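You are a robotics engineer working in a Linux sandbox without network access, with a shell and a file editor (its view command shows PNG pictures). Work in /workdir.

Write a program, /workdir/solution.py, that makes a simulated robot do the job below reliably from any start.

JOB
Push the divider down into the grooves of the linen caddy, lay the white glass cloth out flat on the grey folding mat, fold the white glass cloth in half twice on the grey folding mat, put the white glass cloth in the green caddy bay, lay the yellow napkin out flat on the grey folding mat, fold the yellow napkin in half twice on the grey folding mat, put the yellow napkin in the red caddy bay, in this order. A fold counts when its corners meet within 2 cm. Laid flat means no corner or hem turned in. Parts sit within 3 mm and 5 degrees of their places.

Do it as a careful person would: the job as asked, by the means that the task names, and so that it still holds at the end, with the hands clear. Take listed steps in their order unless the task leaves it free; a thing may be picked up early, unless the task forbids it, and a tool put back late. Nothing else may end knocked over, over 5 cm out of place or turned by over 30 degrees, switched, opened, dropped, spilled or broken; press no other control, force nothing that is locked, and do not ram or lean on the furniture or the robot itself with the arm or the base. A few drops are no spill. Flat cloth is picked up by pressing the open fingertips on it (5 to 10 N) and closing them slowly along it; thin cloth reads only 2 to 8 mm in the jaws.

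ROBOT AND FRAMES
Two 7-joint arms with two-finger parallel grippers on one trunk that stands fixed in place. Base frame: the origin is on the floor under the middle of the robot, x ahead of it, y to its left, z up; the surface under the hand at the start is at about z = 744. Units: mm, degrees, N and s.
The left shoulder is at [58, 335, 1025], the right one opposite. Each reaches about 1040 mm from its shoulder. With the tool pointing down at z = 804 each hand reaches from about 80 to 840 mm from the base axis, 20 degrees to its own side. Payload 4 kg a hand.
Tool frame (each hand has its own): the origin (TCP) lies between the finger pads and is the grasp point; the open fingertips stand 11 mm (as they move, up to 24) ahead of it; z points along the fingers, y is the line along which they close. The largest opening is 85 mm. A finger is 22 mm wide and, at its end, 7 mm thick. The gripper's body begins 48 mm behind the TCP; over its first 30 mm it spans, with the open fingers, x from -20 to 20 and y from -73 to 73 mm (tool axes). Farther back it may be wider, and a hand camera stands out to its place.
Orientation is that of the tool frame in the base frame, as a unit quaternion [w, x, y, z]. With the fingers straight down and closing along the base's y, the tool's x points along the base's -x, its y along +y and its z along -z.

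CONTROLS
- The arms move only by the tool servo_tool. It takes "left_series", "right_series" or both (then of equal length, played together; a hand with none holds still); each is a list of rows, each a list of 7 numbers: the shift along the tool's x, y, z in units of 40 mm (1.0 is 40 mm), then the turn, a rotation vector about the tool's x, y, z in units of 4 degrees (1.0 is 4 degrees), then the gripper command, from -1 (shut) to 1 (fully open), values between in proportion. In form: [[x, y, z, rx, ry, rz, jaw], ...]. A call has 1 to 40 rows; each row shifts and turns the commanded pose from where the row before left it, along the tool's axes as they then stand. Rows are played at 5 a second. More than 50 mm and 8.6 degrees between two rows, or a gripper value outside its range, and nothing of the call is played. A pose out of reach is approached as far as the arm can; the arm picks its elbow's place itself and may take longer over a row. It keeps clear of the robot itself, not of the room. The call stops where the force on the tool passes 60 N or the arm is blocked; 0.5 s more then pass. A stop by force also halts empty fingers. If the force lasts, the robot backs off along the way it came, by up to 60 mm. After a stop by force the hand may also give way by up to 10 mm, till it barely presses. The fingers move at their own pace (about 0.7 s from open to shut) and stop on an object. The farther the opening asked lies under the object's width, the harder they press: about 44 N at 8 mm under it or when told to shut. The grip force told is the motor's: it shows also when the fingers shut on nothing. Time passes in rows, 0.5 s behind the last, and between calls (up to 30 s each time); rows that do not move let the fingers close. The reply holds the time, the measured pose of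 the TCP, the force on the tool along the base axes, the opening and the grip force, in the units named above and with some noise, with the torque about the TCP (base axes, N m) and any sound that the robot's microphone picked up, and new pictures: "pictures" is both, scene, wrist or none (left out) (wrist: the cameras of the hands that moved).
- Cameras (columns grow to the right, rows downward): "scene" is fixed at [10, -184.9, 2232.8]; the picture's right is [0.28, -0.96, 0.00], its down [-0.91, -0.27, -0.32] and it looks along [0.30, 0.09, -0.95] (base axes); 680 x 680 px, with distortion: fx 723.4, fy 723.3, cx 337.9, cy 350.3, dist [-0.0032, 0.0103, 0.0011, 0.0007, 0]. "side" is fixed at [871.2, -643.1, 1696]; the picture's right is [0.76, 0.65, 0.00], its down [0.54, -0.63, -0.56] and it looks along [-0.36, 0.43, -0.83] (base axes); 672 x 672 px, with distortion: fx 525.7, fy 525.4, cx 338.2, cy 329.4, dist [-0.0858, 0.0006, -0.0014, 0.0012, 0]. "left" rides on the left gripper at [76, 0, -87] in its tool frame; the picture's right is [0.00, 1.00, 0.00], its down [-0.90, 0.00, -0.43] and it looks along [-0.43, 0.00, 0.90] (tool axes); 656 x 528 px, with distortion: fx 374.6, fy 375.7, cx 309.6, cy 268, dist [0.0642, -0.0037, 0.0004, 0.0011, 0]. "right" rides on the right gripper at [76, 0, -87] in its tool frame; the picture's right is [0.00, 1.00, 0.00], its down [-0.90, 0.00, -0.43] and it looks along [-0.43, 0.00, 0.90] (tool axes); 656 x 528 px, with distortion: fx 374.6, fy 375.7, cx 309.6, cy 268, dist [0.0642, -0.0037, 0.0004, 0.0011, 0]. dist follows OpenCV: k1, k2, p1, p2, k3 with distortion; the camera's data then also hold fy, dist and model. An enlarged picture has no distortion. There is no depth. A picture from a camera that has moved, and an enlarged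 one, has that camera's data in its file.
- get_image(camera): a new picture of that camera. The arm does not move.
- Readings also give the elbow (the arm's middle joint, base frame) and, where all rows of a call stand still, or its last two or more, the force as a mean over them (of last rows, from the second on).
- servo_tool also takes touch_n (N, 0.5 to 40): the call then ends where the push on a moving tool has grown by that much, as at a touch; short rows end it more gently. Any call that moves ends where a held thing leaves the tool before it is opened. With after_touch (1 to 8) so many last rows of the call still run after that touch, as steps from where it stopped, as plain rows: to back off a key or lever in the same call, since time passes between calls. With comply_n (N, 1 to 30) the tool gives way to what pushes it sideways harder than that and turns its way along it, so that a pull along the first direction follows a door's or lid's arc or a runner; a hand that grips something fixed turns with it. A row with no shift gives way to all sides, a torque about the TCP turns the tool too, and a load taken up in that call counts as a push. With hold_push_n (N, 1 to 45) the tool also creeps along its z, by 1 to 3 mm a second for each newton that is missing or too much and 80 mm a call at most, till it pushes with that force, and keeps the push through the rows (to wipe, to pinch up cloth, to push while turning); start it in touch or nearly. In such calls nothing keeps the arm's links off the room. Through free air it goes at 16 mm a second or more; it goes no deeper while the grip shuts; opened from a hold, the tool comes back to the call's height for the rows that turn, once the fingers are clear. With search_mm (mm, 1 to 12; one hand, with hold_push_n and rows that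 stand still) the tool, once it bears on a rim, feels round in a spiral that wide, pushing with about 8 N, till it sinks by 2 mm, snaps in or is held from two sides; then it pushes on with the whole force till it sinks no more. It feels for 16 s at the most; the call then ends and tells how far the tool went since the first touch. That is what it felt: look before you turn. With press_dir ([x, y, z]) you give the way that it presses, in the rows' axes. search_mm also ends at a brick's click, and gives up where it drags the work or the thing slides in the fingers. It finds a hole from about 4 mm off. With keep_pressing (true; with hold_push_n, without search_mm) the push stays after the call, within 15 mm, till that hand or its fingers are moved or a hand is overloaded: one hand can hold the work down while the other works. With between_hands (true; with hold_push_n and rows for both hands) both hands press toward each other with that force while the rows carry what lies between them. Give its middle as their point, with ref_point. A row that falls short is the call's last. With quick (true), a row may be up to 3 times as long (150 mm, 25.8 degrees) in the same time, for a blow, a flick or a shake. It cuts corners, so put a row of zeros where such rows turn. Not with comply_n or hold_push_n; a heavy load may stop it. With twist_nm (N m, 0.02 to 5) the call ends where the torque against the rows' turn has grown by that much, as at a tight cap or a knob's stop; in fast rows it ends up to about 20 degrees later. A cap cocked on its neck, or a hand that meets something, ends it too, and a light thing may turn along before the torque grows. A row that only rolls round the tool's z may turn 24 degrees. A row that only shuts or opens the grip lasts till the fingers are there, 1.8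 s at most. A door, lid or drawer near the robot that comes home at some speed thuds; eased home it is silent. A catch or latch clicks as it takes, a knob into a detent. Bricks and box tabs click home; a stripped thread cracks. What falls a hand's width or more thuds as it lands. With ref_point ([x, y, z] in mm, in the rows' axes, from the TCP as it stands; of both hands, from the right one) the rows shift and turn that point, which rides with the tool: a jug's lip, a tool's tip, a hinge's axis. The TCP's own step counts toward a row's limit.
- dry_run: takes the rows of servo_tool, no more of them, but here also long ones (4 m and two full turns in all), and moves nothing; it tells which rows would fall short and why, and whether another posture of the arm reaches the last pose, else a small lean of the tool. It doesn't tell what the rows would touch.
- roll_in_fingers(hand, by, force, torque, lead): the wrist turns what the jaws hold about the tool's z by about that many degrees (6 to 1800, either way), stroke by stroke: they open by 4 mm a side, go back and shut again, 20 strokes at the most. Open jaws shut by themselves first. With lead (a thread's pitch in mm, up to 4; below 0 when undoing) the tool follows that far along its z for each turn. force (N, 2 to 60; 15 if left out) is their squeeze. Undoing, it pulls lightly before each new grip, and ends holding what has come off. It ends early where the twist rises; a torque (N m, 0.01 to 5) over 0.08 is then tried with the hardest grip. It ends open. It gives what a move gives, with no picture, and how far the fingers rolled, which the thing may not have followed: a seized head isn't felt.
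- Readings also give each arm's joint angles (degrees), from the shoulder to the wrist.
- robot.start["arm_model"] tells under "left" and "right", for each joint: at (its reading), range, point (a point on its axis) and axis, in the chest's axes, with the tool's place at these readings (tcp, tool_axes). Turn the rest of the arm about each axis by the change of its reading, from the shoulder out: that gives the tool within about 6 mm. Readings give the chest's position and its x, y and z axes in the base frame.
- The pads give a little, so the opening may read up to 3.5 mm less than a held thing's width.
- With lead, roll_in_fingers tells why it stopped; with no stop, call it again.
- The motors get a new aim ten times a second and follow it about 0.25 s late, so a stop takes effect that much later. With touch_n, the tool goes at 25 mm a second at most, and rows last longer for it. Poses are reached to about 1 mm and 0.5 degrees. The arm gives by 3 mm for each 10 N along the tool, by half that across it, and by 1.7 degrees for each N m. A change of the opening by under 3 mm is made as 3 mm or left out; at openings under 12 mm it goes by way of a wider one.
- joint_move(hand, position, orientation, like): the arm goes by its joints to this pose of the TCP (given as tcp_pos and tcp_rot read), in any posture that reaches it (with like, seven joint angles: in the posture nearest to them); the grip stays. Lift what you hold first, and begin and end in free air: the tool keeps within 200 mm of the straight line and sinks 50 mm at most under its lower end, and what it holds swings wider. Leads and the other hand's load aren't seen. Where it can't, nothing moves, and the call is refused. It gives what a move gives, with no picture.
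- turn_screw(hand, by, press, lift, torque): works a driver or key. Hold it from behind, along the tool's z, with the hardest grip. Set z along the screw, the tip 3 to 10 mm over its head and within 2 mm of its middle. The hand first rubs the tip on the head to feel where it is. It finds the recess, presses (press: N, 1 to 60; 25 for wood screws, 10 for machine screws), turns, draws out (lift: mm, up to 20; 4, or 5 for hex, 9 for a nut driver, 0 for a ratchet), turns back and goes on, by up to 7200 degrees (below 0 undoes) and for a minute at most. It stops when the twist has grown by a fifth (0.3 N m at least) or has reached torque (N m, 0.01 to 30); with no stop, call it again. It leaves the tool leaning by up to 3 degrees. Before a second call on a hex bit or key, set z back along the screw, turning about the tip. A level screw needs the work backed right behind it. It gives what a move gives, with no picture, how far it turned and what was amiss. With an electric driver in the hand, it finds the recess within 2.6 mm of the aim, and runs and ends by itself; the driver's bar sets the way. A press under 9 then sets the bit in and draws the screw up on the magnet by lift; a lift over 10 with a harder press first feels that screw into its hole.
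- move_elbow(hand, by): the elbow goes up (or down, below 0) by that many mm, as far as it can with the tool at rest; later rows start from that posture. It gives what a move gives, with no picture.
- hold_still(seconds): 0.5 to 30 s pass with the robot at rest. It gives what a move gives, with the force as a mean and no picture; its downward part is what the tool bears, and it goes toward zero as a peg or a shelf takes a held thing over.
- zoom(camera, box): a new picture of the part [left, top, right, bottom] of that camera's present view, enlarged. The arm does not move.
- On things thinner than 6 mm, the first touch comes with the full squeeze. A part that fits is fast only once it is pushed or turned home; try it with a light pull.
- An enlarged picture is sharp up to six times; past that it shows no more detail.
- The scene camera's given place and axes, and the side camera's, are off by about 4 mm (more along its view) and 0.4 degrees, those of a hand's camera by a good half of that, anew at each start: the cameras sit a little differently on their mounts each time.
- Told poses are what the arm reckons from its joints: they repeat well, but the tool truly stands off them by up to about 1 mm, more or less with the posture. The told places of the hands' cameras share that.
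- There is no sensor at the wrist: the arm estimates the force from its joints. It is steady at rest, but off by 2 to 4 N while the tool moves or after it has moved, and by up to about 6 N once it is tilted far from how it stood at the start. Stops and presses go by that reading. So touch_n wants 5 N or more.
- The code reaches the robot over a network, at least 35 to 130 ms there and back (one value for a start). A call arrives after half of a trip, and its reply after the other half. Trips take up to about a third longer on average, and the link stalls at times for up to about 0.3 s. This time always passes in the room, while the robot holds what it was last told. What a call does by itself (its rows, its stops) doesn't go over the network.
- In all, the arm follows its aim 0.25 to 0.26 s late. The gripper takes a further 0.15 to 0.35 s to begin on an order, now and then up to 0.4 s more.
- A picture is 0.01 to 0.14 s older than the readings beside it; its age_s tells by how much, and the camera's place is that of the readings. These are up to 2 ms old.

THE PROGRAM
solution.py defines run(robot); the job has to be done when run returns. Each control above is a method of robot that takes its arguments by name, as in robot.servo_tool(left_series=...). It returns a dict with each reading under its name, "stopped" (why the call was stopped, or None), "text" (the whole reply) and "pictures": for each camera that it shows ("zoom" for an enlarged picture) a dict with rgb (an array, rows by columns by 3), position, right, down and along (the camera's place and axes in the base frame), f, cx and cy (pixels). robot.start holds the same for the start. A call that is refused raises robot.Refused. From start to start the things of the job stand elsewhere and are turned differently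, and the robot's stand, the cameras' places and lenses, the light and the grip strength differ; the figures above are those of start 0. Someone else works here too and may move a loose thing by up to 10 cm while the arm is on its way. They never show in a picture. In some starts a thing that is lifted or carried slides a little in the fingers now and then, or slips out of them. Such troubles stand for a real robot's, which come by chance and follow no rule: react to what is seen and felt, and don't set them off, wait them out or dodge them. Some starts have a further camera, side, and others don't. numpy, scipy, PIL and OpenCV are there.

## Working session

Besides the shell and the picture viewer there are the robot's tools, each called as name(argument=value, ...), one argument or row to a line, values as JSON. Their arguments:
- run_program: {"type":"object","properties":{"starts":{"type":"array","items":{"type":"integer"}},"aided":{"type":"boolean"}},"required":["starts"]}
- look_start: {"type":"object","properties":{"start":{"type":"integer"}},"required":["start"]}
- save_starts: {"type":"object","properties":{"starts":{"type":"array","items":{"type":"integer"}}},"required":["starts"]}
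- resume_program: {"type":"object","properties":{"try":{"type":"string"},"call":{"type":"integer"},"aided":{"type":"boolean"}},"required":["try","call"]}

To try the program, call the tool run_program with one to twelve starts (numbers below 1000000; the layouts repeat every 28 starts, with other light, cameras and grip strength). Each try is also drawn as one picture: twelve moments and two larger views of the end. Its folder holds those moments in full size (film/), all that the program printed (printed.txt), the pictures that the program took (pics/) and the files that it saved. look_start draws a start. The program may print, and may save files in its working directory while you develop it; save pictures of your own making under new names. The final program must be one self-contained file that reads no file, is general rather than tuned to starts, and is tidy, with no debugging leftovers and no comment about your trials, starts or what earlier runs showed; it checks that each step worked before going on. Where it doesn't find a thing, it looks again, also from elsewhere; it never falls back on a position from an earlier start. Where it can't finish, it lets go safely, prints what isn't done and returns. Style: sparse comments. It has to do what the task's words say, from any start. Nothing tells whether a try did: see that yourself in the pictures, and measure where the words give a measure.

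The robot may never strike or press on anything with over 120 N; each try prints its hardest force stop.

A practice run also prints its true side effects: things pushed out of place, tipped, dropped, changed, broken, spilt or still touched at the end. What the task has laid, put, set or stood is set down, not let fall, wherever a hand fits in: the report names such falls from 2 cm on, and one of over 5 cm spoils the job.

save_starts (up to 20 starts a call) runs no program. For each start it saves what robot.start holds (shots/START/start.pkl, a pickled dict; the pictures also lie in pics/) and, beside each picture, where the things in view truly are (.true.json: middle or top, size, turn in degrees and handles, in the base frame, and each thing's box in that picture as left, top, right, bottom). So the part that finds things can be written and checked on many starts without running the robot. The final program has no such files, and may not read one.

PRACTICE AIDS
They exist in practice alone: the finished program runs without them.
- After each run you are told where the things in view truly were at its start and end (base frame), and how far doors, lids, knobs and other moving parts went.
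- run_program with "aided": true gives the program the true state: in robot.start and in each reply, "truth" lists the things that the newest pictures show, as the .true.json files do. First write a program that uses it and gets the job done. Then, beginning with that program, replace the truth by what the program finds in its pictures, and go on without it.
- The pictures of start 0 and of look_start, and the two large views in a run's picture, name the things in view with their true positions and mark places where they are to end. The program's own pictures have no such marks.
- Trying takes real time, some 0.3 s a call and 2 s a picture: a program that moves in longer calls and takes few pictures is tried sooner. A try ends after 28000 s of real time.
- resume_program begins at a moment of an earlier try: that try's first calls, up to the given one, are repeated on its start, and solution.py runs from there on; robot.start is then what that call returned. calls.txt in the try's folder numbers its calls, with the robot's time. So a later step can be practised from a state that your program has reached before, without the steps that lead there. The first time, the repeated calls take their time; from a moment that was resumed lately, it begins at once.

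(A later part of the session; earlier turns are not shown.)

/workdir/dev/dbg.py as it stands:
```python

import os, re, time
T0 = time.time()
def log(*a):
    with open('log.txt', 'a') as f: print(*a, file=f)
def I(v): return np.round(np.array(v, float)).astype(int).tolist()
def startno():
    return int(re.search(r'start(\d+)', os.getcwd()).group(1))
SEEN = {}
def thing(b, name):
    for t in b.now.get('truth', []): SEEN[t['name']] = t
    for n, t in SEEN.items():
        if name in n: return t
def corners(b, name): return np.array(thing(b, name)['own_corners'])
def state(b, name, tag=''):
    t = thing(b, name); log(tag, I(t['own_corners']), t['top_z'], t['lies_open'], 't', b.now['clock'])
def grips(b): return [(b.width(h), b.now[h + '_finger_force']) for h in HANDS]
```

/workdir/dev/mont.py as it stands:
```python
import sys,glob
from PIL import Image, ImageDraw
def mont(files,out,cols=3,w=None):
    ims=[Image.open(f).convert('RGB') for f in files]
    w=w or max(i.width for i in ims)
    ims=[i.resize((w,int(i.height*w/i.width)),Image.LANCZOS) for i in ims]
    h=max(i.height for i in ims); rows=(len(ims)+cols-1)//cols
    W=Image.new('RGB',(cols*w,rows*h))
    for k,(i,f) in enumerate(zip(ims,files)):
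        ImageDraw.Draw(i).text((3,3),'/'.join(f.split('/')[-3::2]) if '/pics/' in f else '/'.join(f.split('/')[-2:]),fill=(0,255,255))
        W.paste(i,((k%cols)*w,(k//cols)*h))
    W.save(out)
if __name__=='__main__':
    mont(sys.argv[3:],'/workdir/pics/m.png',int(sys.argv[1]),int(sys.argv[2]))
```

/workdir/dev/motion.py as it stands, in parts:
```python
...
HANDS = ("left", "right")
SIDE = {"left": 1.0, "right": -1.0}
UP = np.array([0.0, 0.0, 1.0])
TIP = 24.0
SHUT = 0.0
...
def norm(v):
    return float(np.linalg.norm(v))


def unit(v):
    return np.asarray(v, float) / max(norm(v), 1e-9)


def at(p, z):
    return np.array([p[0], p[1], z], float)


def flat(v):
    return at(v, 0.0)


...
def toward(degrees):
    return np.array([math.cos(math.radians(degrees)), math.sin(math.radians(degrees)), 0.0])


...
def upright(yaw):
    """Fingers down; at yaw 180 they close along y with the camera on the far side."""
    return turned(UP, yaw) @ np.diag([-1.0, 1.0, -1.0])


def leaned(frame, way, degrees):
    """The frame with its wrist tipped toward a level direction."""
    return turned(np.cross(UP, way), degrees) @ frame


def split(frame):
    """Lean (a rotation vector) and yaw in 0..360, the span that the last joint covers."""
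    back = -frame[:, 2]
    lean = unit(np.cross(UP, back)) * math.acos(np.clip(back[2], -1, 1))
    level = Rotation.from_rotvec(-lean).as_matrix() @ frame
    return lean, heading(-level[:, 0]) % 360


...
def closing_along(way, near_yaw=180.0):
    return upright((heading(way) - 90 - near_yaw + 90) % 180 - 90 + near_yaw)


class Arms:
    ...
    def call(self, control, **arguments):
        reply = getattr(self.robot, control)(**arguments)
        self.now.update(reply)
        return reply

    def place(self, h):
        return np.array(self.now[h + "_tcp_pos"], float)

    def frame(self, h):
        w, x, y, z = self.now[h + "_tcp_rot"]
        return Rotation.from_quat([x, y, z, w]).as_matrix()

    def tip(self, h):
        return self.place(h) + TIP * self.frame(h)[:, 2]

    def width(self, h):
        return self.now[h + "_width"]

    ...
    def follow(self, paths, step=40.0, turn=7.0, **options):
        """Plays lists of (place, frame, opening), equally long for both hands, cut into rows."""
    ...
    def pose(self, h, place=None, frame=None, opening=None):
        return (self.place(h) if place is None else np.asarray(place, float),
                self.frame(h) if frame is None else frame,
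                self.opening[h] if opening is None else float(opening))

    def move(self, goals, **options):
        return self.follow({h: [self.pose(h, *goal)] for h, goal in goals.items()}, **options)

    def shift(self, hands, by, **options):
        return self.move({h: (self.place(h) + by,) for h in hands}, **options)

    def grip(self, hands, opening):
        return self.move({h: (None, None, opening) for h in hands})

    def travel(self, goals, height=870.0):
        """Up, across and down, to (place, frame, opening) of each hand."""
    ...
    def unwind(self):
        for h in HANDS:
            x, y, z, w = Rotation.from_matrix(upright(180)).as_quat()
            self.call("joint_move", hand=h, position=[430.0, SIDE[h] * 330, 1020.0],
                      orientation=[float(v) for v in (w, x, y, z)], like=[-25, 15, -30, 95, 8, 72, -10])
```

```bash
cd /workdir && for s in 11 39 67 95 123 151 179 207 235 263 291 319; do echo "== $s"; grep -E "pinch|LAY|FOLD" runs/010_start$s/log.txt; done
```

```text
== 11
  pinch  [(3.5, 7.4), (4.3, 5.7)]
LAY 6 0 sides [320, 257, 361, 276] [-148, 168, 1] [-126, -151, 1] 761.0
  pinch  [(5.1, 6.5), (3.2, 6.8)]
FOLD1 10 26.0 gaps [52, -30, 3] [27, -11, 4] width 314 765.0
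  pinch  [(60.5, 0.0), (11.9, 27.0)]
FOLD2 15 28.0 8 0 gaps [[125, 82, 1], [0, 0, 0], [20, -16, 3], [100, 34, 52]] 800.0
== 39
  pinch  [(4.6, 4.0), (4.9, 6.1)]
LAY 25 0 sides [317, 273, 361, 278] [-150, 164, 4] [-140, -153, 2] 773.0
  pinch  [(4.9, 3.8), (4.6, 4.2)]
FOLD1 25 32.0 gaps [47, 2, 3] [50, -1, 4] width 336 771.0
  pinch  [(60.4, 0.0), (5.7, 4.1)]
FOLD2 40 38.0 8 0 gaps [[146, 77, 0], [0, 0, 0], [47, -3, 4], [115, 16, 31]] 790.0
== 67
  pinch  [(2.8, 6.7), (5.3, 4.3)]
LAY 40 0 sides [343, 262, 361, 272] [-139, 179, 1] [-132, -164, 1] 763.0
  pinch  [(5.3, 5.0), (4.0, 7.0)]
FOLD1 45 40.0 gaps [55, -41, 5] [47, -27, -1] width 335 773.0
  pinch  [(60.5, 0.1), (0.0, 25.4)]
FOLD2 15 28.0 35 0 gaps [[17, 352, -2], [0, 0, 0], [51, -22, -1], [72, 308, 4]] 777.0
== 95
  pinch  [(3.6, 6.0), (3.6, 6.0)]
LAY 60 0 sides [327, 255, 361, 272] [-140, 181, 1] [-133, -146, 3] 764.0
  pinch  [(4.8, 4.8), (4.1, 8.0)]
FOLD1 10 26.0 gaps [44, -10, 4] [28, 10, 10] width 324 769.0
  pinch  [(59.5, 0.1), (0.0, 29.1)]
FOLD2 40 38.0 35 0 gaps [[11, 352, 0], [0, 0, 0], [15, 0, 7], [63, 334, 3]] 770.0
== 123
  pinch  [(4.4, 7.9), (11.2, 26.4)]
LAY 6 8 sides [337, 270, 360, 275] [-143, 195, 1] [-161, -142, 1] 758.0
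  pinch  [(7.6, 18.3), (3.2, 9.1)]
FOLD1 25 32.0 gaps [22, -42, 4] [32, -21, 2] width 332 770.0
  pinch [[1, 0, 5]] [(60.8, 0.1), (4.8, 2.7)]
FOLD2 15 28.0 8 0 gaps [[122, 121, 14], [0, 0, 0], [18, -24, 9], [60, 28, 16]] 792.0
== 151
  pinch  [(4.1, 5.8), (4.1, 5.3)]
LAY 25 8 sides [335, 274, 361, 276] [-145, 174, 1] [-145, -161, 1] 758.0
  pinch  [(5.3, 5.0), (4.1, 5.4)]
FOLD1 45 40.0 gaps [53, -31, 4] [41, -25, 0] width 341 769.0
  pinch  [(60.4, 0.0), (2.4, 21.8)]
FOLD2 40 38.0 8 0 gaps [[66, 97, 20], [0, 0, 0], [30, -28, 0], [103, 33, 23]] 786.0
== 179
  pinch  [(3.1, 5.7), (3.9, 6.1)]
LAY 40 8 sides [338, 261, 361, 274] [-138, 179, 1] [-134, -159, 1] 762.0
  pinch  [(2.8, 10.9), (2.5, 18.0)]
FOLD1 10 26.0 gaps [44, -47, 2] [31, -7, 4] width 314 766.0
  pinch  [(59.9, 0.1), (0.0, 32.0)]
FOLD2 15 28.0 35 0 gaps [[25, 354, 0], [0, 0, 0], [35, -7, 15], [69, 304, 4]] 769.0
== 207
  pinch  [(7.2, 23.7), (4.8, 5.0)]
LAY 60 8 sides [327, 261, 362, 274] [-149, 168, 1] [-135, -159, 1] 766.0
  pinch  [(2.9, 11.8), (5.2, 5.7)]
FOLD1 25 32.0 gaps [57, -41, 5] [36, -3, 6] width 309 771.0
  pinch  [(59.5, 0.0), (0.0, 20.8)]
FOLD2 40 38.0 35 0 gaps [[-8, 351, 0], [0, 0, 0], [37, -3, 7], [50, 303, 5]] 773.0
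== 235
  pinch  [(2.7, 9.2), (3.0, 6.9)]
LAY 6 16 sides [307, 260, 359, 278] [-157, 148, 1] [-128, -158, 1] 763.0
  pinch  [(3.0, 6.3), (3.0, 7.2)]
FOLD1 45 40.0 gaps [72, -33, 5] [46, -38, 3] width 320 778.0
  pinch  [(60.4, 0.0), (0.0, 27.2)]
FOLD2 15 28.0 8 30 gaps [[-13, 322, 0], [0, 0, 0], [37, -36, 4], [56, 292, 7]] 771.0
== 263
  pinch  [(3.6, 6.2), (3.2, 5.4)]
LAY 25 16 sides [331, 274, 358, 276] [-141, 197, 1] [-160, -133, 1] 763.0
  pinch  [(2.9, 6.0), (2.3, 43.8)]
FOLD1 10 26.0 gaps [36, -46, 4] [38, -16, 2] width 319 764.0
  pinch  [(59.9, 0.0), (2.0, 43.5)]
FOLD2 40 38.0 8 30 gaps [[130, 104, 3], [0, 0, 0], [34, -13, 3], [116, 57, 9]] 784.0
== 291
  pinch  [(6.1, 6.0), (4.0, 7.2)]
LAY 40 16 sides [326, 272, 361, 271] [-153, 150, 1] [-135, -176, 1] 768.0
  pinch  [(4.8, 5.1), (4.0, 5.7)]
FOLD1 25 32.0 gaps [50, -18, 3] [48, 14, 4] width 320 773.0
  pinch  [(60.1, 0.0), (1.7, 24.8)]
FOLD2 15 28.0 35 30 gaps [[155, 113, 0], [0, 0, 0], [47, 8, 3], [104, 77, 12]] 795.0
== 319
  pinch  [(4.3, 4.7), (4.0, 7.2)]
LAY 60 16 sides [323, 277, 361, 266] [-136, 188, 1] [-165, -134, 1] 767.0
  pinch  [(5.0, 6.0), (2.9, 13.0)]
FOLD1 45 40.0 gaps [53, -31, 12] [30, -19, 2] width 328 771.0
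  pinch  [(60.1, 0.1), (0.0, 22.7)]
FOLD2 40 38.0 35 30 gaps [[59, 346, 0], [0, 0, 0], [28, -15, 2], [104, 305, 4]] 769.0
```

```bash
cd /workdir && ls runs/010_start151/pics | grep png | tr '\n' ' '; python dev/mont.py 3 620 runs/010_start151/pics/0{12,15,21,25}_right.png runs/010_start291/pics/0{15,25}_right.png 2>&1 | tail -1; cat runs/010_start151/log.txt
```

```text
000_left.png 000_right.png 000_scene.png 000_side.png 015_left.png 015_right.png 020_right.png 028_left.png 028_right.png 033_right.png 041_right.png 046_right.png FileNotFoundError: [Errno 2] No such file or directory: 'runs/010_start151/pics/012_right.png'
began 21:56:59
  pinch  [(4.1, 5.8), (4.1, 5.3)]
 down [[343, 45, 755], [349, -239, 754], [616, -280, 746], [616, 81, 745]] 783.0 0.96 t 42.4
    [(4.4, 6.3), (4.4, 6.9)] None
 laid [[340, 79, 745], [340, -256, 745], [613, -280, 746], [616, 81, 745]] 758.0 1.0 t 44.9
LAY 25 8 sides [335, 274, 361, 276] [-145, 174, 1] [-145, -161, 1] 758.0
  pinch  [(5.3, 5.0), (4.1, 5.4)]
 over [[344, 89, 745], [341, -260, 745], [393, -245, 773], [393, 44, 770]] 799.0 0.38 t 64.3
    [(4.8, 3.9), (3.6, 4.1)] None [379, 40, 787] [377, -236, 786]
 open [[342, 87, 745], [341, -260, 745], [382, -285, 745], [395, 56, 749]] 769.0 0.4 t 66.0
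 free [[342, 87, 745], [341, -260, 745], [382, -285, 745], [395, 56, 749]] 769.0 0.4 t 66.8
FOLD1 45 40.0 gaps [53, -31, 4] [41, -25, 0] width 341 769.0
  pinch  [(60.4, 0.0), (2.4, 21.8)]
 over [[412, -155, 770], [341, -260, 745], [369, -290, 745], [405, -223, 784]] 804.0 0.18 t 83.4
    [(60.4, 0.1), (2.4, 21.8)] None [421, -237, 787]
 free [[406, -163, 765], [340, -260, 745], [370, -288, 745], [443, -227, 768]] 786.0 0.2 t 86.0
FOLD2 40 38.0 8 0 gaps [[66, 97, 20], [0, 0, 0], [30, -28, 0], [103, 33, 23]] 786.0
ended 22:01:24
```

```bash
cd /workdir && python dev/mont.py 3 620 runs/010_start151/pics/0{15_left,15_right,20_right,28_left,28_right,33_right}.png runs/010_start235/pics/0{20,33}_right.png runs/010_start291/pics/020_right.png
```

```text
Traceback (most recent call last):
  File "/workdir/dev/mont.py", line 14, in <module>
    mont(sys.argv[3:],'/workdir/pics/m.png',int(sys.argv[1]),int(sys.argv[2]))
    ~~~~^^^^^^^^^^^^^^^^^^^^^^^^^^^^^^^^^^^^^^^^^^^^^^^^^^^^^^^^^^^^^^^^^^^^^^
  File "/workdir/dev/mont.py", line 4, in mont
    ims=[Image.open(f).convert('RGB') for f in files]
         ~~~~~~~~~~^^^
FileNotFoundError: [Errno 2] No such file or directory: 'runs/010_start235/pics/033_right.png'
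```

View /workdir/pics/m.png

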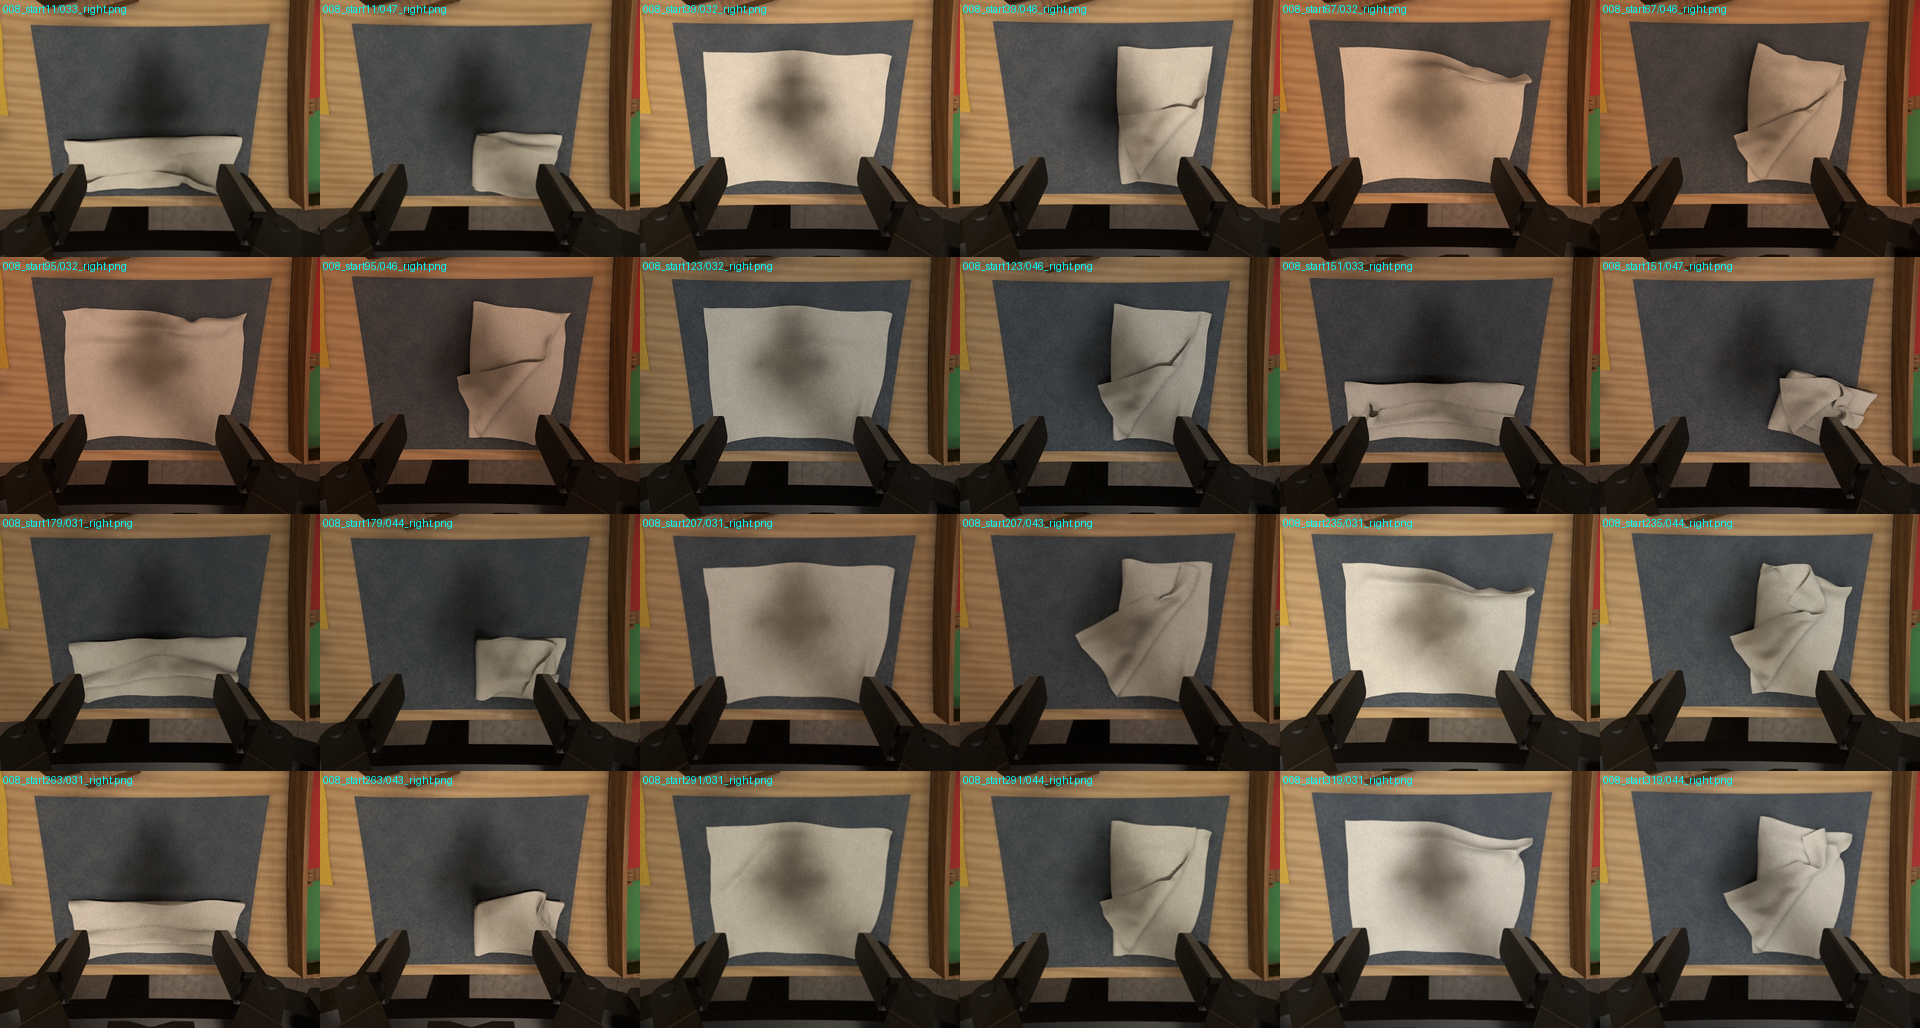

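```bash
cd /workdir && cat > dev/pm.py <<'EOF'
# pm.py RUN COLS WIDTH start:idx,idx ... (idx into the sorted list of non-initial pictures)
import sys,glob
sys.path.insert(0,'/workdir/dev')
from mont import mont
run,cols,w=sys.argv[1],int(sys.argv[2]),int(sys.argv[3]); files=[]
for a in sys.argv[4:]:
    s,ix=a.split(':')
    fs=[f for f in sorted(glob.glob(f'/workdir/runs/{run}_start{s}/pics/*.png')) if '/000_' not in f]
    files+=[fs[int(i)] for i in ix.split(',') if -len(fs)<=int(i)<len(fs)] if ix else fs
mont(files,'/workdir/pics/m.png',cols,w)
EOF
python dev/pm.py 010 3 600 151:0,1,2,3,4,5 235:2,5 291:2
```

```text
(no output)
```

View /workdir/pics/m.png

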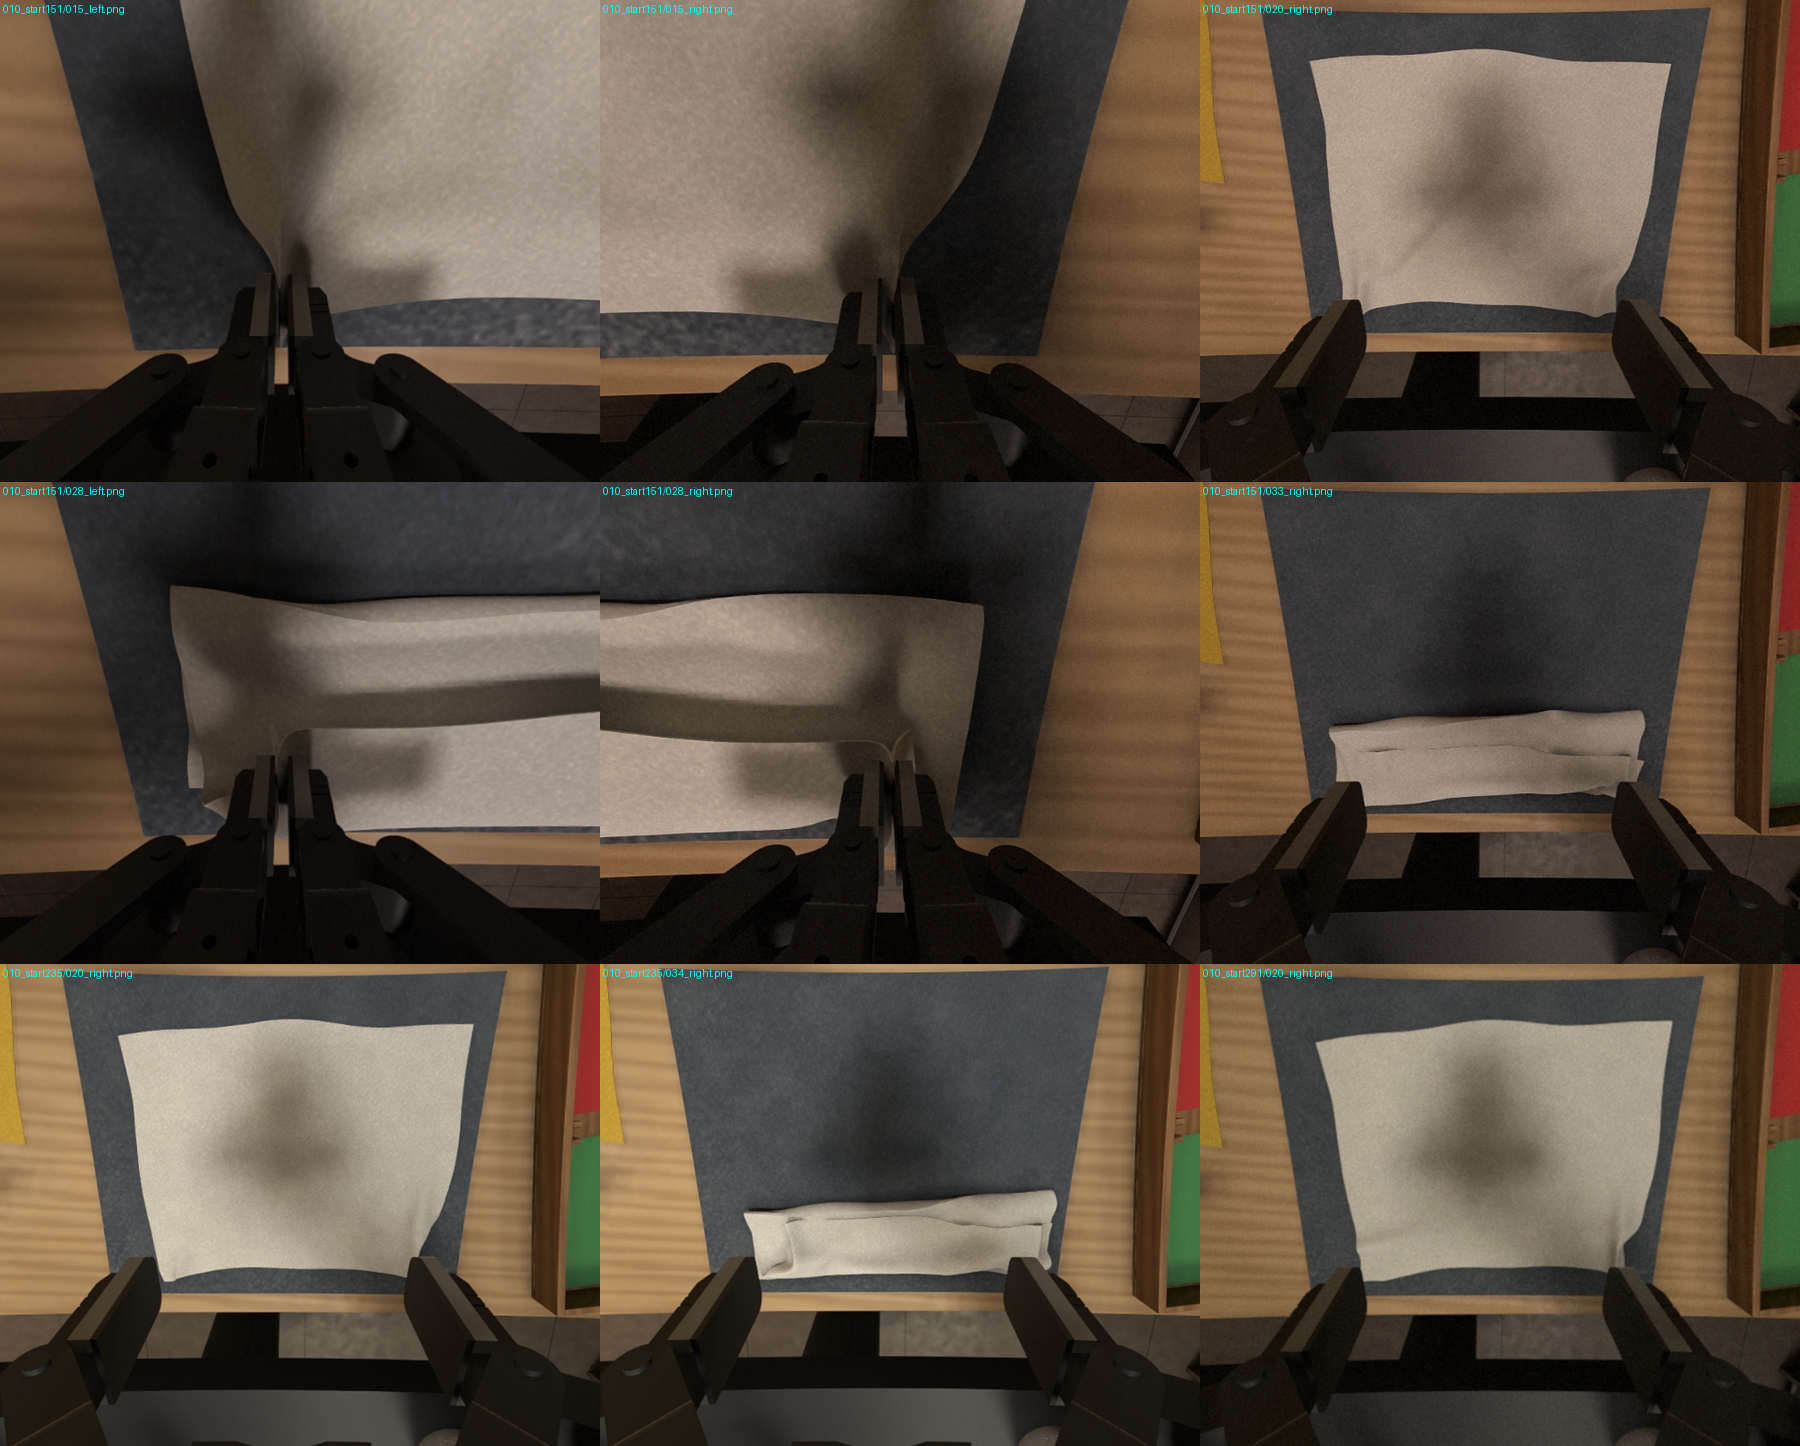

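```bash
cd /workdir
cat > dev/e8.py <<'EOF'

X = np.array([1., 0, 0]); Y = np.array([0, 1., 0])
def pinch(b, spec, z, w=44, F=8, k=0.0, yaws=None):
    # spec: hand -> (centre, dir); k=.5 keeps the finger on the +dir side in place
    goals = {}
    for h, (p, d) in spec.items():
        f = closing_along(d, (yaws or {}).get(h, 180))
        goals[h] = (at(p, z + TIP - (w / 85) ** 2.5 * 13), f, w)
    b.travel({h: (g[0] + UP * 25, g[1], w) for h, g in goals.items()}, 830)
    b.move({h: (g[0] + UP * 2, g[1]) for h, g in goals.items()})
    err = [I(b.place(h) - goals[h][0]) for h in spec]
    b.follow({h: [b.pose(h)] * 4 for h in spec}, hold_push_n=F)
    ws = np.linspace(w, 13, max(2, round((w - 13) / 7.5)) + 1)[1:]
    rise = lambda x: UP * 13 * ((w / 85) ** 2.5 - (x / 85) ** 2.5)
    b.follow({h: [(b.place(h) + spec[h][1] * k * (w - x) + rise(x), b.frame(h), x) for x in ws] for h in spec}, hold_push_n=F)
    b.grip(spec, SHUT)
    log('  pinch', err if np.abs(err).max() > 4 else '', [(b.width(h), b.now[h + '_finger_force'], round(b.tip(h)[2])) for h in spec], thing(b, 'white')['top_z'])

def both(m, u, sep, lean, opening=SHUT):
    f = leaned(closing_along(u), -np.cross(u, UP), lean)
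    return {h: (m + SIDE[h] * u * sep / 2 - TIP * f[:, 2], f, opening) for h in HANDS}
def play(b, seq, **kw): return b.follow({h: [s[h] for s in seq] for h in seq[0]}, **kw)
def sides(C): return [round(norm(C[i] - C[(i + 1) % 4])) for i in range(4)]

def lay(b, name, mat, L, W, how):
    for attempt in range(3):
        C = corners(b, name)
        spec = {}
        for h, c, o, f in (('left', C[0], C[1], C[3]), ('right', C[1], C[0], C[2])):
            u, v = unit(flat(o - c)), unit(flat(f - c))
            spec[h] = (c + v * 14 + u * 27, u)
        pinch(b, spec, 743, k=.5)
        r = b.shift(HANDS, np.array([8, 0, 40.]), step=15)
        if min(b.width(h) for h in HANDS) > 1 and not r['stopped']: break
        b.shift(HANDS, np.array([-8, 0, -33.])); b.grip(HANDS, 40); b.shift(HANDS, UP * 40)
    else:
        return False
    sep = W - 2 * 49 + 14
    m0 = (b.tip('left') + b.tip('right')) / 2; u0 = unit(flat(b.tip('left') - b.tip('right'))); v0 = np.cross(u0, UP)
    top = 745 + L + 5
    xn = mat[0] - L / 2 + 10; xf = mat[0] + 160
    r = play(b, [both(at(m0 + v0 * 100, 745 + 190), u0, sep, 10), both(at(m0 + v0 * 150, top), u0, sep, 20), both(np.array([xf, mat[1], top]), Y, sep, 20)], step=30)
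    r = play(b, [both(np.array([xf, mat[1], 745 + L - 35]), Y, sep, 20), both(np.array([xf - 70, mat[1], 745 + L - 75]), Y, sep, 15), both(np.array([xn + 30, mat[1], 745 + 25]), Y, sep, 5), both(np.array([xn, mat[1], 745 + 6]), Y, sep, 0)], step=20)
    if how == 0:
        b.move({h: (b.place(h) + SIDE[h] * Y * 25 + UP * 2, None, 50) for h in HANDS}, step=8)
        b.move({h: (b.place(h) + SIDE[h] * Y * 25 + UP * 25,) for h in HANDS})
    else:
        b.shift(HANDS, -UP * 3)
        b.follow({h: [b.pose(h)] * 3 for h in HANDS}, hold_push_n=4)
        b.follow({h: [(b.place(h) + SIDE[h] * Y * x / 2, b.frame(h), x) for x in (14, 22, 30, 38, 46, 52, 52)] for h in HANDS}, hold_push_n=4)
        if how == 2: b.move({h: (b.place(h) + SIDE[h] * Y * 15,) for h in HANDS}, step=5, hold_push_n=4)
        b.shift(HANDS, UP * 35)
    C = corners(b, name)
    log('LAY', how, 'sides', sides(C), I(C[0] - mat), I(C[1] - mat), thing(b, name)['top_z'])
    return True

def smooth(b, name):
    C = corners(b, name); u = unit(flat(C[3] - C[2])); v = np.cross(u, UP)
    P = dict(left=C[0] - u * 7 + v * 12, right=C[1] + u * 7 + v * 12)
    b.travel({h: (at(P[h], 770 + TIP), closing_along(u), SHUT) for h in HANDS}, 810)
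    b.move({h: (at(P[h], 748 + TIP),) for h in HANDS})
    b.follow({h: [b.pose(h)] * 3 for h in HANDS}, hold_push_n=4)
    m = (C[2] + C[3]) / 2
    b.move({h: (b.place(h) + u * (SIDE[h] * 184 - (C[i] - m) @ u),) for i, h in enumerate(HANDS)}, step=6, hold_push_n=4)
    b.shift(HANDS, UP * 35)
    C = corners(b, name); log('SMOOTH sides', sides(C), thing(b, name)['top_z'])

def look(b, mat):
    b.travel({'left': (np.array([mat[0] - 50, mat[1] + 330, 950]), upright(180)), 'right': (np.array([mat[0] - 30, mat[1], 1040]), leaned(upright(180), toward(180), 8), 85)})
    b.call('get_image', camera='right')

def drape(b, hands, offsets, yaws, hang, land, v, length, lean, sweep, floor=745):
    """lift the held middle line, land the ends at `land` and draw the cloth along v"""
    def at_(m, a, opening=SHUT):
        out = {}
        for h in hands:
            f = leaned(closing_along(v, yaws[h]), v, a)
            out[h] = (m + offsets[h] - TIP * f[:, 2], f, opening)
        return out
    m0 = sum(b.tip(h) for h in hands) / len(hands)
    r = play(b, [{h: b.pose(h, at(b.place(h), floor + TIP + hang + 22)) for h in hands}], step=20)
    state(b, 'white', ' hang'); log('   ', grips(b), r['stopped'])
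    r = play(b, [at_(at(land - v * 35, floor + hang + 25), lean / 2), at_(at(land + v * 25, floor + hang - 20), lean / 2), at_(at(land + v * (length - 45), floor + 25), lean), at_(at(land + v * (length - 15), floor + 8 + lean / 6), lean)], step=15, pictures='wrist')
    state(b, 'white', ' down'); log('   ', grips(b), r['stopped'], [I(b.tip(h)) for h in hands])
    if lean:
        b.move({h: (b.place(h) + b.frame(h)[:, 1] * np.sign(b.frame(h)[2, 1]) * 12, None, 28) for h in hands}, step=4)
        b.shift(hands, v * 35 + UP * 8, step=10)
    else:
        b.move({h: (b.place(h) + v * 15, None, 32) for h in hands}, step=5)
        b.shift(hands, v * sweep, step=10)
    b.shift(hands, UP * 40)

def fold1(b, name, mat, L, W, w, lean):
    C = corners(b, name); u = unit(flat(C[3] - C[2]))
    P = dict(left=C[3] + unit(flat(C[0] - C[3])) * L / 2 - u * 19, right=C[2] + unit(flat(C[1] - C[2])) * L / 2 + u * 19)
    yaws = dict(left=265, right=95)
    pinch(b, {h: (P[h], np.cross(u, UP)) for h in HANDS}, 746, w=w, yaws=yaws)
    sep = norm(P['left'] - P['right'])
    drape(b, HANDS, {h: SIDE[h] * Y * sep / 2 for h in HANDS}, yaws, L / 2 - w / 2, mat + X * 120, -X, L / 2 + 10, lean, 30)
    C = corners(b, name)
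    log('FOLD1', w, lean, 'gaps', I(C[3] - C[0]), I(C[2] - C[1]), 'sides', sides(C), thing(b, name)['top_z'], thing(b, name)['lies_open'])

def fold2(b, name, mat, L, W, w, lean):
    C = corners(b, name); u = unit(flat(C[0] + C[3] - C[1] - C[2]))
    P = C.mean(0) - np.cross(u, UP) * (L / 4 - 3)
    pinch(b, dict(right=(P, u)), 750, w=w, F=10)
    drape(b, ['right'], dict(right=0), dict(right=180), W / 2 - w / 2, at(P, 0) + Y * 90, -Y, W / 2 + 10, lean, 30)
    C = corners(b, name)
    log('FOLD2', w, lean, 'gaps', I(C - C[1]), round(max(norm(p - q) for p in C for q in C)), thing(b, name)['top_z'], thing(b, name)['lies_open'])

def run(robot):
    b = Arms(robot); k = startno() // 28 % 12
    mat = np.array(thing(b, 'mat')['top'])
    b.unwind()
    if not lay(b, 'white', mat, 280, 360, k % 3): return
    if k >= 6: smooth(b, 'white')
    look(b, mat)
    fold1(b, 'white', mat, 280, 360, [46, 60, 74][k // 2 % 3], [0, 28][k % 2])
    look(b, mat)
    fold2(b, 'white', mat, 280, 360, [50, 64, 78][k // 4], [0, 28][k % 2])
    look(b, mat)
EOF
cat dev/motion.py dev/dbg.py dev/e8.py > solution.py; python -c "import ast;ast.parse(open('solution.py').read())"
```

```text
(no output)
```

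run_program(
  starts=[11,39,67,151,263,291],
  aided=true,
)

```text
start 11: the program ran to its end; ended at 105 s after 38 calls; force stops 0; side effects: none; picture: runs/011_start11/film.png
truly, at the start (base frame, mm): linen caddy middle [528.0, -486.0, 761.0], turned -80.0 degrees; divider middle [715.0, -19.0, 781.0], turned -75.0 degrees; white glass cloth middle [453.0, 321.0, 741.0], its own corners [[297.0, 499.0, 741.0], [320.0, 139.0, 741.0], [600.0, 148.0, 741.0], [576.0, 509.0, 741.0]], 100% lying open; grey folding mat top [485.0, -95.0, 744.0], turned -90.0 degrees; green caddy bay top [429.0, -503.0, 747.0], turned -80.0 degrees; yellow napkin middle [661.0, 326.0, 740.0], its own corners [[515.0, 493.0, 741.0], [495.0, 192.0, 741.0], [798.0, 166.0, 741.0], [817.0, 468.0, 742.0]], 100% lying open; red caddy bay top [626.0, -469.0, 747.0], turned -80.0 degrees; slotted rest middle [715.0, -19.0, 752.0], turned -75.0 degrees
truly, at the end (base frame, mm): linen caddy middle [528.0, -486.0, 761.0], turned -80.0 degrees; divider middle [715.0, -19.0, 781.0], turned -75.0 degrees; white glass cloth middle [512.0, -106.0, 755.0], its own corners [[508.0, -7.0, 745.0], [501.0, -35.0, 745.0], [582.0, -62.0, 745.0], [572.0, -45.0, 745.0]], 28% lying open; grey folding mat top [485.0, -95.0, 744.0], turned -90.0 degrees; green caddy bay top [429.0, -503.0, 747.0], turned -80.0 degrees; yellow napkin middle [661.0, 326.0, 740.0], its own corners [[515.0, 493.0, 741.0], [495.0, 191.0, 741.0], [798.0, 166.0, 741.0], [817.0, 468.0, 742.0]], 100% lying open; red caddy bay top [626.0, -469.0, 747.0], turned -80.0 degrees; slotted rest middle [715.0, -19.0, 752.0], turned -75.0 degrees

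start 39: the program ran to its end; ended at 105 s after 40 calls; force stops 0; side effects: none; picture: runs/011_start39/film.png
truly, at the start (base frame, mm): linen caddy middle [528.0, -486.0, 761.0], turned -80.0 degrees; divider middle [715.0, -19.0, 781.0], turned -75.0 degrees; white glass cloth middle [453.0, 321.0, 741.0], its own corners [[297.0, 499.0, 741.0], [320.0, 139.0, 741.0], [600.0, 148.0, 741.0], [576.0, 509.0, 741.0]], 100% lying open; grey folding mat top [485.0, -95.0, 744.0], turned -90.0 degrees; green caddy bay top [429.0, -503.0, 747.0], turned -80.0 degrees; yellow napkin middle [661.0, 326.0, 740.0], its own corners [[515.0, 493.0, 741.0], [495.0, 192.0, 741.0], [798.0, 166.0, 741.0], [817.0, 468.0, 742.0]], 100% lying open; red caddy bay top [626.0, -469.0, 747.0], turned -80.0 degrees; slotted rest middle [715.0, -19.0, 752.0], turned -75.0 degrees
truly, at the end (base frame, mm): linen caddy middle [528.0, -486.0, 761.0], turned -80.0 degrees; divider middle [715.0, -19.0, 781.0], turned -75.0 degrees; white glass cloth middle [511.0, -95.0, 760.0], its own corners [[529.0, 4.0, 751.0], [534.0, -78.0, 745.0], [571.0, -40.0, 745.0], [579.0, -22.0, 746.0]], 25% lying open; grey folding mat top [485.0, -95.0, 744.0], turned -90.0 degrees; green caddy bay top [429.0, -503.0, 747.0], turned -80.0 degrees; yellow napkin middle [661.0, 326.0, 740.0], its own corners [[515.0, 493.0, 741.0], [495.0, 191.0, 741.0], [798.0, 166.0, 741.0], [817.0, 468.0, 742.0]], 100% lying open; red caddy bay top [626.0, -469.0, 747.0], turned -80.0 degrees; slotted rest middle [715.0, -19.0, 752.0], turned -75.0 degrees

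start 67: the program ran to its end; ended at 105 s after 41 calls; force stops 0; side effects: none; picture: runs/011_start67/film.png
truly, at the start (base frame, mm): linen caddy middle [528.0, -486.0, 761.0], turned -80.0 degrees; divider middle [715.0, -19.0, 781.0], turned -75.0 degrees; white glass cloth middle [453.0, 321.0, 741.0], its own corners [[297.0, 499.0, 741.0], [320.0, 139.0, 741.0], [600.0, 148.0, 741.0], [576.0, 509.0, 741.0]], 100% lying open; grey folding mat top [485.0, -95.0, 744.0], turned -90.0 degrees; green caddy bay top [429.0, -503.0, 747.0], turned -80.0 degrees; yellow napkin middle [661.0, 326.0, 740.0], its own corners [[515.0, 493.0, 741.0], [495.0, 192.0, 741.0], [798.0, 166.0, 741.0], [817.0, 468.0, 742.0]], 100% lying open; red caddy bay top [626.0, -469.0, 747.0], turned -80.0 degrees; slotted rest middle [715.0, -19.0, 752.0], turned -75.0 degrees
truly, at the end (base frame, mm): linen caddy middle [528.0, -486.0, 761.0], turned -80.0 degrees; divider middle [715.0, -19.0, 781.0], turned -75.0 degrees; white glass cloth middle [507.0, -108.0, 757.0], its own corners [[508.0, -2.0, 745.0], [519.0, -71.0, 745.0], [553.0, -17.0, 745.0], [590.0, -50.0, 745.0]], 30% lying open; grey folding mat top [485.0, -95.0, 744.0], turned -90.0 degrees; green caddy bay top [429.0, -503.0, 747.0], turned -80.0 degrees; yellow napkin middle [660.0, 326.0, 740.0], its own corners [[515.0, 493.0, 741.0], [495.0, 191.0, 741.0], [798.0, 166.0, 741.0], [817.0, 468.0, 742.0]], 100% lying open; red caddy bay top [626.0, -469.0, 747.0], turned -80.0 degrees; slotted rest middle [715.0, -19.0, 752.0], turned -75.0 degrees

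start 151: the program ran to its end; ended at 105 s after 41 calls; force stops 0; side effects: none; picture: runs/011_start151/film.png
truly, at the start (base frame, mm): linen caddy middle [528.0, -486.0, 761.0], turned -80.0 degrees; divider middle [715.0, -19.0, 781.0], turned -75.0 degrees; white glass cloth middle [453.0, 321.0, 741.0], its own corners [[297.0, 499.0, 741.0], [320.0, 139.0, 741.0], [600.0, 148.0, 741.0], [576.0, 509.0, 741.0]], 100% lying open; grey folding mat top [485.0, -95.0, 744.0], turned -90.0 degrees; green caddy bay top [429.0, -503.0, 747.0], turned -80.0 degrees; yellow napkin middle [661.0, 326.0, 740.0], its own corners [[515.0, 493.0, 741.0], [495.0, 192.0, 741.0], [798.0, 166.0, 741.0], [817.0, 468.0, 742.0]], 100% lying open; red caddy bay top [626.0, -469.0, 747.0], turned -80.0 degrees; slotted rest middle [715.0, -19.0, 752.0], turned -75.0 degrees; leaflet middle [864.0, -378.0, 873.0], turned -91.0 degrees
truly, at the end (base frame, mm): linen caddy middle [528.0, -486.0, 761.0], turned -80.0 degrees; divider middle [715.0, -19.0, 781.0], turned -75.0 degrees; white glass cloth middle [497.0, -93.0, 763.0], its own corners [[475.0, 9.0, 745.0], [506.0, -106.0, 752.0], [547.0, -25.0, 745.0], [554.0, -19.0, 745.0]], 25% lying open; grey folding mat top [485.0, -95.0, 744.0], turned -90.0 degrees; green caddy bay top [429.0, -503.0, 747.0], turned -80.0 degrees; yellow napkin middle [660.0, 326.0, 740.0], its own corners [[515.0, 493.0, 741.0], [495.0, 191.0, 741.0], [798.0, 166.0, 741.0], [817.0, 468.0, 742.0]], 100% lying open; red caddy bay top [626.0, -469.0, 747.0], turned -80.0 degrees; slotted rest middle [715.0, -19.0, 752.0], turned -75.0 degrees

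start 263: the program ran to its end; ended at 113 s after 43 calls; force stops 0; side effects: none; picture: runs/011_start263/film.png
truly, at the start (base frame, mm): linen caddy middle [528.0, -486.0, 761.0], turned -80.0 degrees; divider middle [715.0, -19.0, 781.0], turned -75.0 degrees; white glass cloth middle [453.0, 321.0, 741.0], its own corners [[297.0, 499.0, 741.0], [320.0, 139.0, 741.0], [600.0, 148.0, 741.0], [576.0, 509.0, 741.0]], 100% lying open; grey folding mat top [485.0, -95.0, 744.0], turned -90.0 degrees; green caddy bay top [429.0, -503.0, 747.0], turned -80.0 degrees; yellow napkin middle [661.0, 326.0, 740.0], its own corners [[515.0, 493.0, 741.0], [495.0, 192.0, 741.0], [798.0, 166.0, 741.0], [817.0, 468.0, 742.0]], 100% lying open; red caddy bay top [626.0, -469.0, 747.0], turned -80.0 degrees; slotted rest middle [715.0, -19.0, 752.0], turned -75.0 degrees
truly, at the end (base frame, mm): linen caddy middle [528.0, -486.0, 761.0], turned -80.0 degrees; divider middle [715.0, -19.0, 781.0], turned -75.0 degrees; white glass cloth middle [510.0, -102.0, 755.0], its own corners [[517.0, -4.0, 745.0], [519.0, -58.0, 745.0], [579.0, -29.0, 745.0], [587.0, -55.0, 745.0]], 29% lying open; grey folding mat top [485.0, -95.0, 744.0], turned -90.0 degrees; green caddy bay top [429.0, -503.0, 747.0], turned -80.0 degrees; yellow napkin middle [661.0, 326.0, 740.0], its own corners [[515.0, 493.0, 741.0], [495.0, 191.0, 741.0], [798.0, 166.0, 741.0], [817.0, 468.0, 742.0]], 100% lying open; red caddy bay top [626.0, -469.0, 747.0], turned -80.0 degrees; slotted rest middle [715.0, -19.0, 752.0], turned -75.0 degrees

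start 291: the program ran to its end; ended at 111 s after 45 calls; force stops 0; side effects: none; picture: runs/011_start291/film.png
truly, at the start (base frame, mm): linen caddy middle [528.0, -486.0, 761.0], turned -80.0 degrees; divider middle [715.0, -19.0, 781.0], turned -75.0 degrees; white glass cloth middle [453.0, 321.0, 741.0], its own corners [[297.0, 499.0, 741.0], [320.0, 139.0, 741.0], [600.0, 148.0, 741.0], [576.0, 509.0, 741.0]], 100% lying open; grey folding mat top [485.0, -95.0, 744.0], turned -90.0 degrees; green caddy bay top [429.0, -503.0, 747.0], turned -80.0 degrees; yellow napkin middle [661.0, 326.0, 740.0], its own corners [[515.0, 493.0, 741.0], [495.0, 192.0, 741.0], [798.0, 166.0, 741.0], [817.0, 468.0, 742.0]], 100% lying open; red caddy bay top [626.0, -469.0, 747.0], turned -80.0 degrees; slotted rest middle [715.0, -19.0, 752.0], turned -75.0 degrees
truly, at the end (base frame, mm): linen caddy middle [528.0, -486.0, 761.0], turned -80.0 degrees; divider middle [715.0, -19.0, 781.0], turned -75.0 degrees; white glass cloth middle [501.0, -137.0, 758.0], its own corners [[557.0, -22.0, 745.0], [496.0, -52.0, 745.0], [528.0, -77.0, 745.0], [560.0, -67.0, 747.0]], 25% lying open; grey folding mat top [485.0, -95.0, 744.0], turned -90.0 degrees; green caddy bay top [429.0, -503.0, 747.0], turned -80.0 degrees; yellow napkin middle [661.0, 326.0, 740.0], its own corners [[515.0, 493.0, 741.0], [495.0, 191.0, 741.0], [798.0, 166.0, 741.0], [817.0, 468.0, 742.0]], 100% lying open; red caddy bay top [626.0, -469.0, 747.0], turned -80.0 degrees; slotted rest middle [715.0, -19.0, 752.0], turned -75.0 degrees
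```

```bash
cd /workdir && for s in 11 39 67 151 263 291; do echo "== $s"; grep -E "pinch|LAY|FOLD|SMOOTH" runs/011_start$s/log.txt; done; python dev/pm.py 011 6 330 11:0,3,5 39:0,3,5 67:0,3,5 151:0,3,5 263:0,3,5 291:0,3,5
```

```text
== 11
  pinch  [(3.5, 6.0, 741), (4.1, 6.3, 742)] 756.0
LAY 0 sides [324, 258, 361, 277] [-144, 167, 1] [-126, -157, 1] 764.0
  pinch  [(4.9, 3.3, 746), (4.3, 3.2, 745)] 775.0
FOLD1 46 0 gaps [3, -8, 3] [5, -17, 1] sides [349, 18, 358, 9] 762.0 0.52
  pinch  [(2.7, 7.5, 746)] 787.0
FOLD2 50 0 gaps [[7, 28, 0], [0, 0, 0], [81, -27, 0], [71, -10, 0]] 92 782.0 0.28
== 39
  pinch  [(4.2, 4.8, 741), (3.4, 4.1, 742)] 756.0
LAY 1 sides [335, 266, 361, 268] [-142, 163, 1] [-134, -172, 1] 759.0
  pinch  [(3.4, 4.3, 745), (3.0, 6.0, 746)] 766.0
FOLD1 46 28 gaps [4, -6, 3] [5, -12, 5] sides [355, 14, 361, 8] 762.0 0.53
  pinch  [(8.7, 20.9, 747)] 773.0
FOLD2 50 28 gaps [[-5, 82, 6], [0, 0, 0], [37, 38, 0], [45, 56, 1]] 82 786.0 0.25
== 67
  pinch  [(2.8, 14.5, 742), (4.3, 3.5, 742)] 756.0
LAY 2 sides [333, 274, 361, 279] [-150, 165, 1] [-140, -168, 1] 759.0
  pinch  [(2.8, 8.4, 746), (4.0, 3.6, 746)] 764.0
FOLD1 60 0 gaps [0, -8, 2] [3, -11, 4] sides [358, 12, 361, 8] 762.0 0.52
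  pinch  [(10.5, 30.0, 746)] 781.0
FOLD2 50 0 gaps [[-11, 69, 0], [0, 0, 0], [34, 54, 0], [71, 21, 0]] 95 785.0 0.3
== 151
  pinch  [(3.2, 7.5, 742), (4.1, 5.7, 742)] 756.0
LAY 2 sides [318, 273, 360, 275] [-148, 152, 1] [-138, -166, 1] 759.0
  pinch  [(3.6, 8.6, 747), (3.6, 7.0, 745)] 764.0
FOLD1 74 28 gaps [3, -10, 5] [3, -11, 5] sides [353, 12, 354, 12] 763.0 0.48
  pinch  [(10.4, 19.0, 746)] 777.0
FOLD2 64 28 gaps [[-31, 115, -7], [0, 0, 0], [41, 81, -7], [48, 87, -7]] 119 790.0 0.25
== 263
  pinch  [(3.2, 7.8, 742), (3.2, 4.6, 740)] 756.0
LAY 0 sides [326, 266, 359, 263] [-143, 165, 1] [-132, -161, 1] 764.0
SMOOTH sides [343, 264, 361, 272] 755.0
  pinch  [(2.9, 18.4, 745), (4.0, 14.5, 745)] 768.0
FOLD1 60 28 gaps [3, -17, 2] [2, -28, 1] sides [346, 28, 357, 17] 761.0 0.51
  pinch  [(2.3, 8.7, 745)] 775.0
FOLD2 78 28 gaps [[-2, 54, 0], [0, 0, 0], [60, 29, 0], [68, 3, 0]] 87 780.0 0.29
== 291
  pinch  [(2.7, 10.3, 742), (5.2, 5.4, 742)] 755.0
LAY 1 sides [335, 256, 360, 271] [-145, 176, 1] [-120, -158, 1] 760.0
SMOOTH sides [350, 256, 361, 276] 754.0
  pinch  [(2.7, 7.0, 746), (4.0, 5.0, 746)] 766.0
FOLD1 74 0 gaps [-29, 1, 2] [7, -4, 6] sides [356, 10, 360, 29] 769.0 0.49
  pinch  [(9.2, 24.3, 746)] 778.0
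FOLD2 78 0 gaps [[61, 30, 0], [0, 0, 0], [32, -25, 0], [64, -15, 2]] 68 795.0 0.25
```

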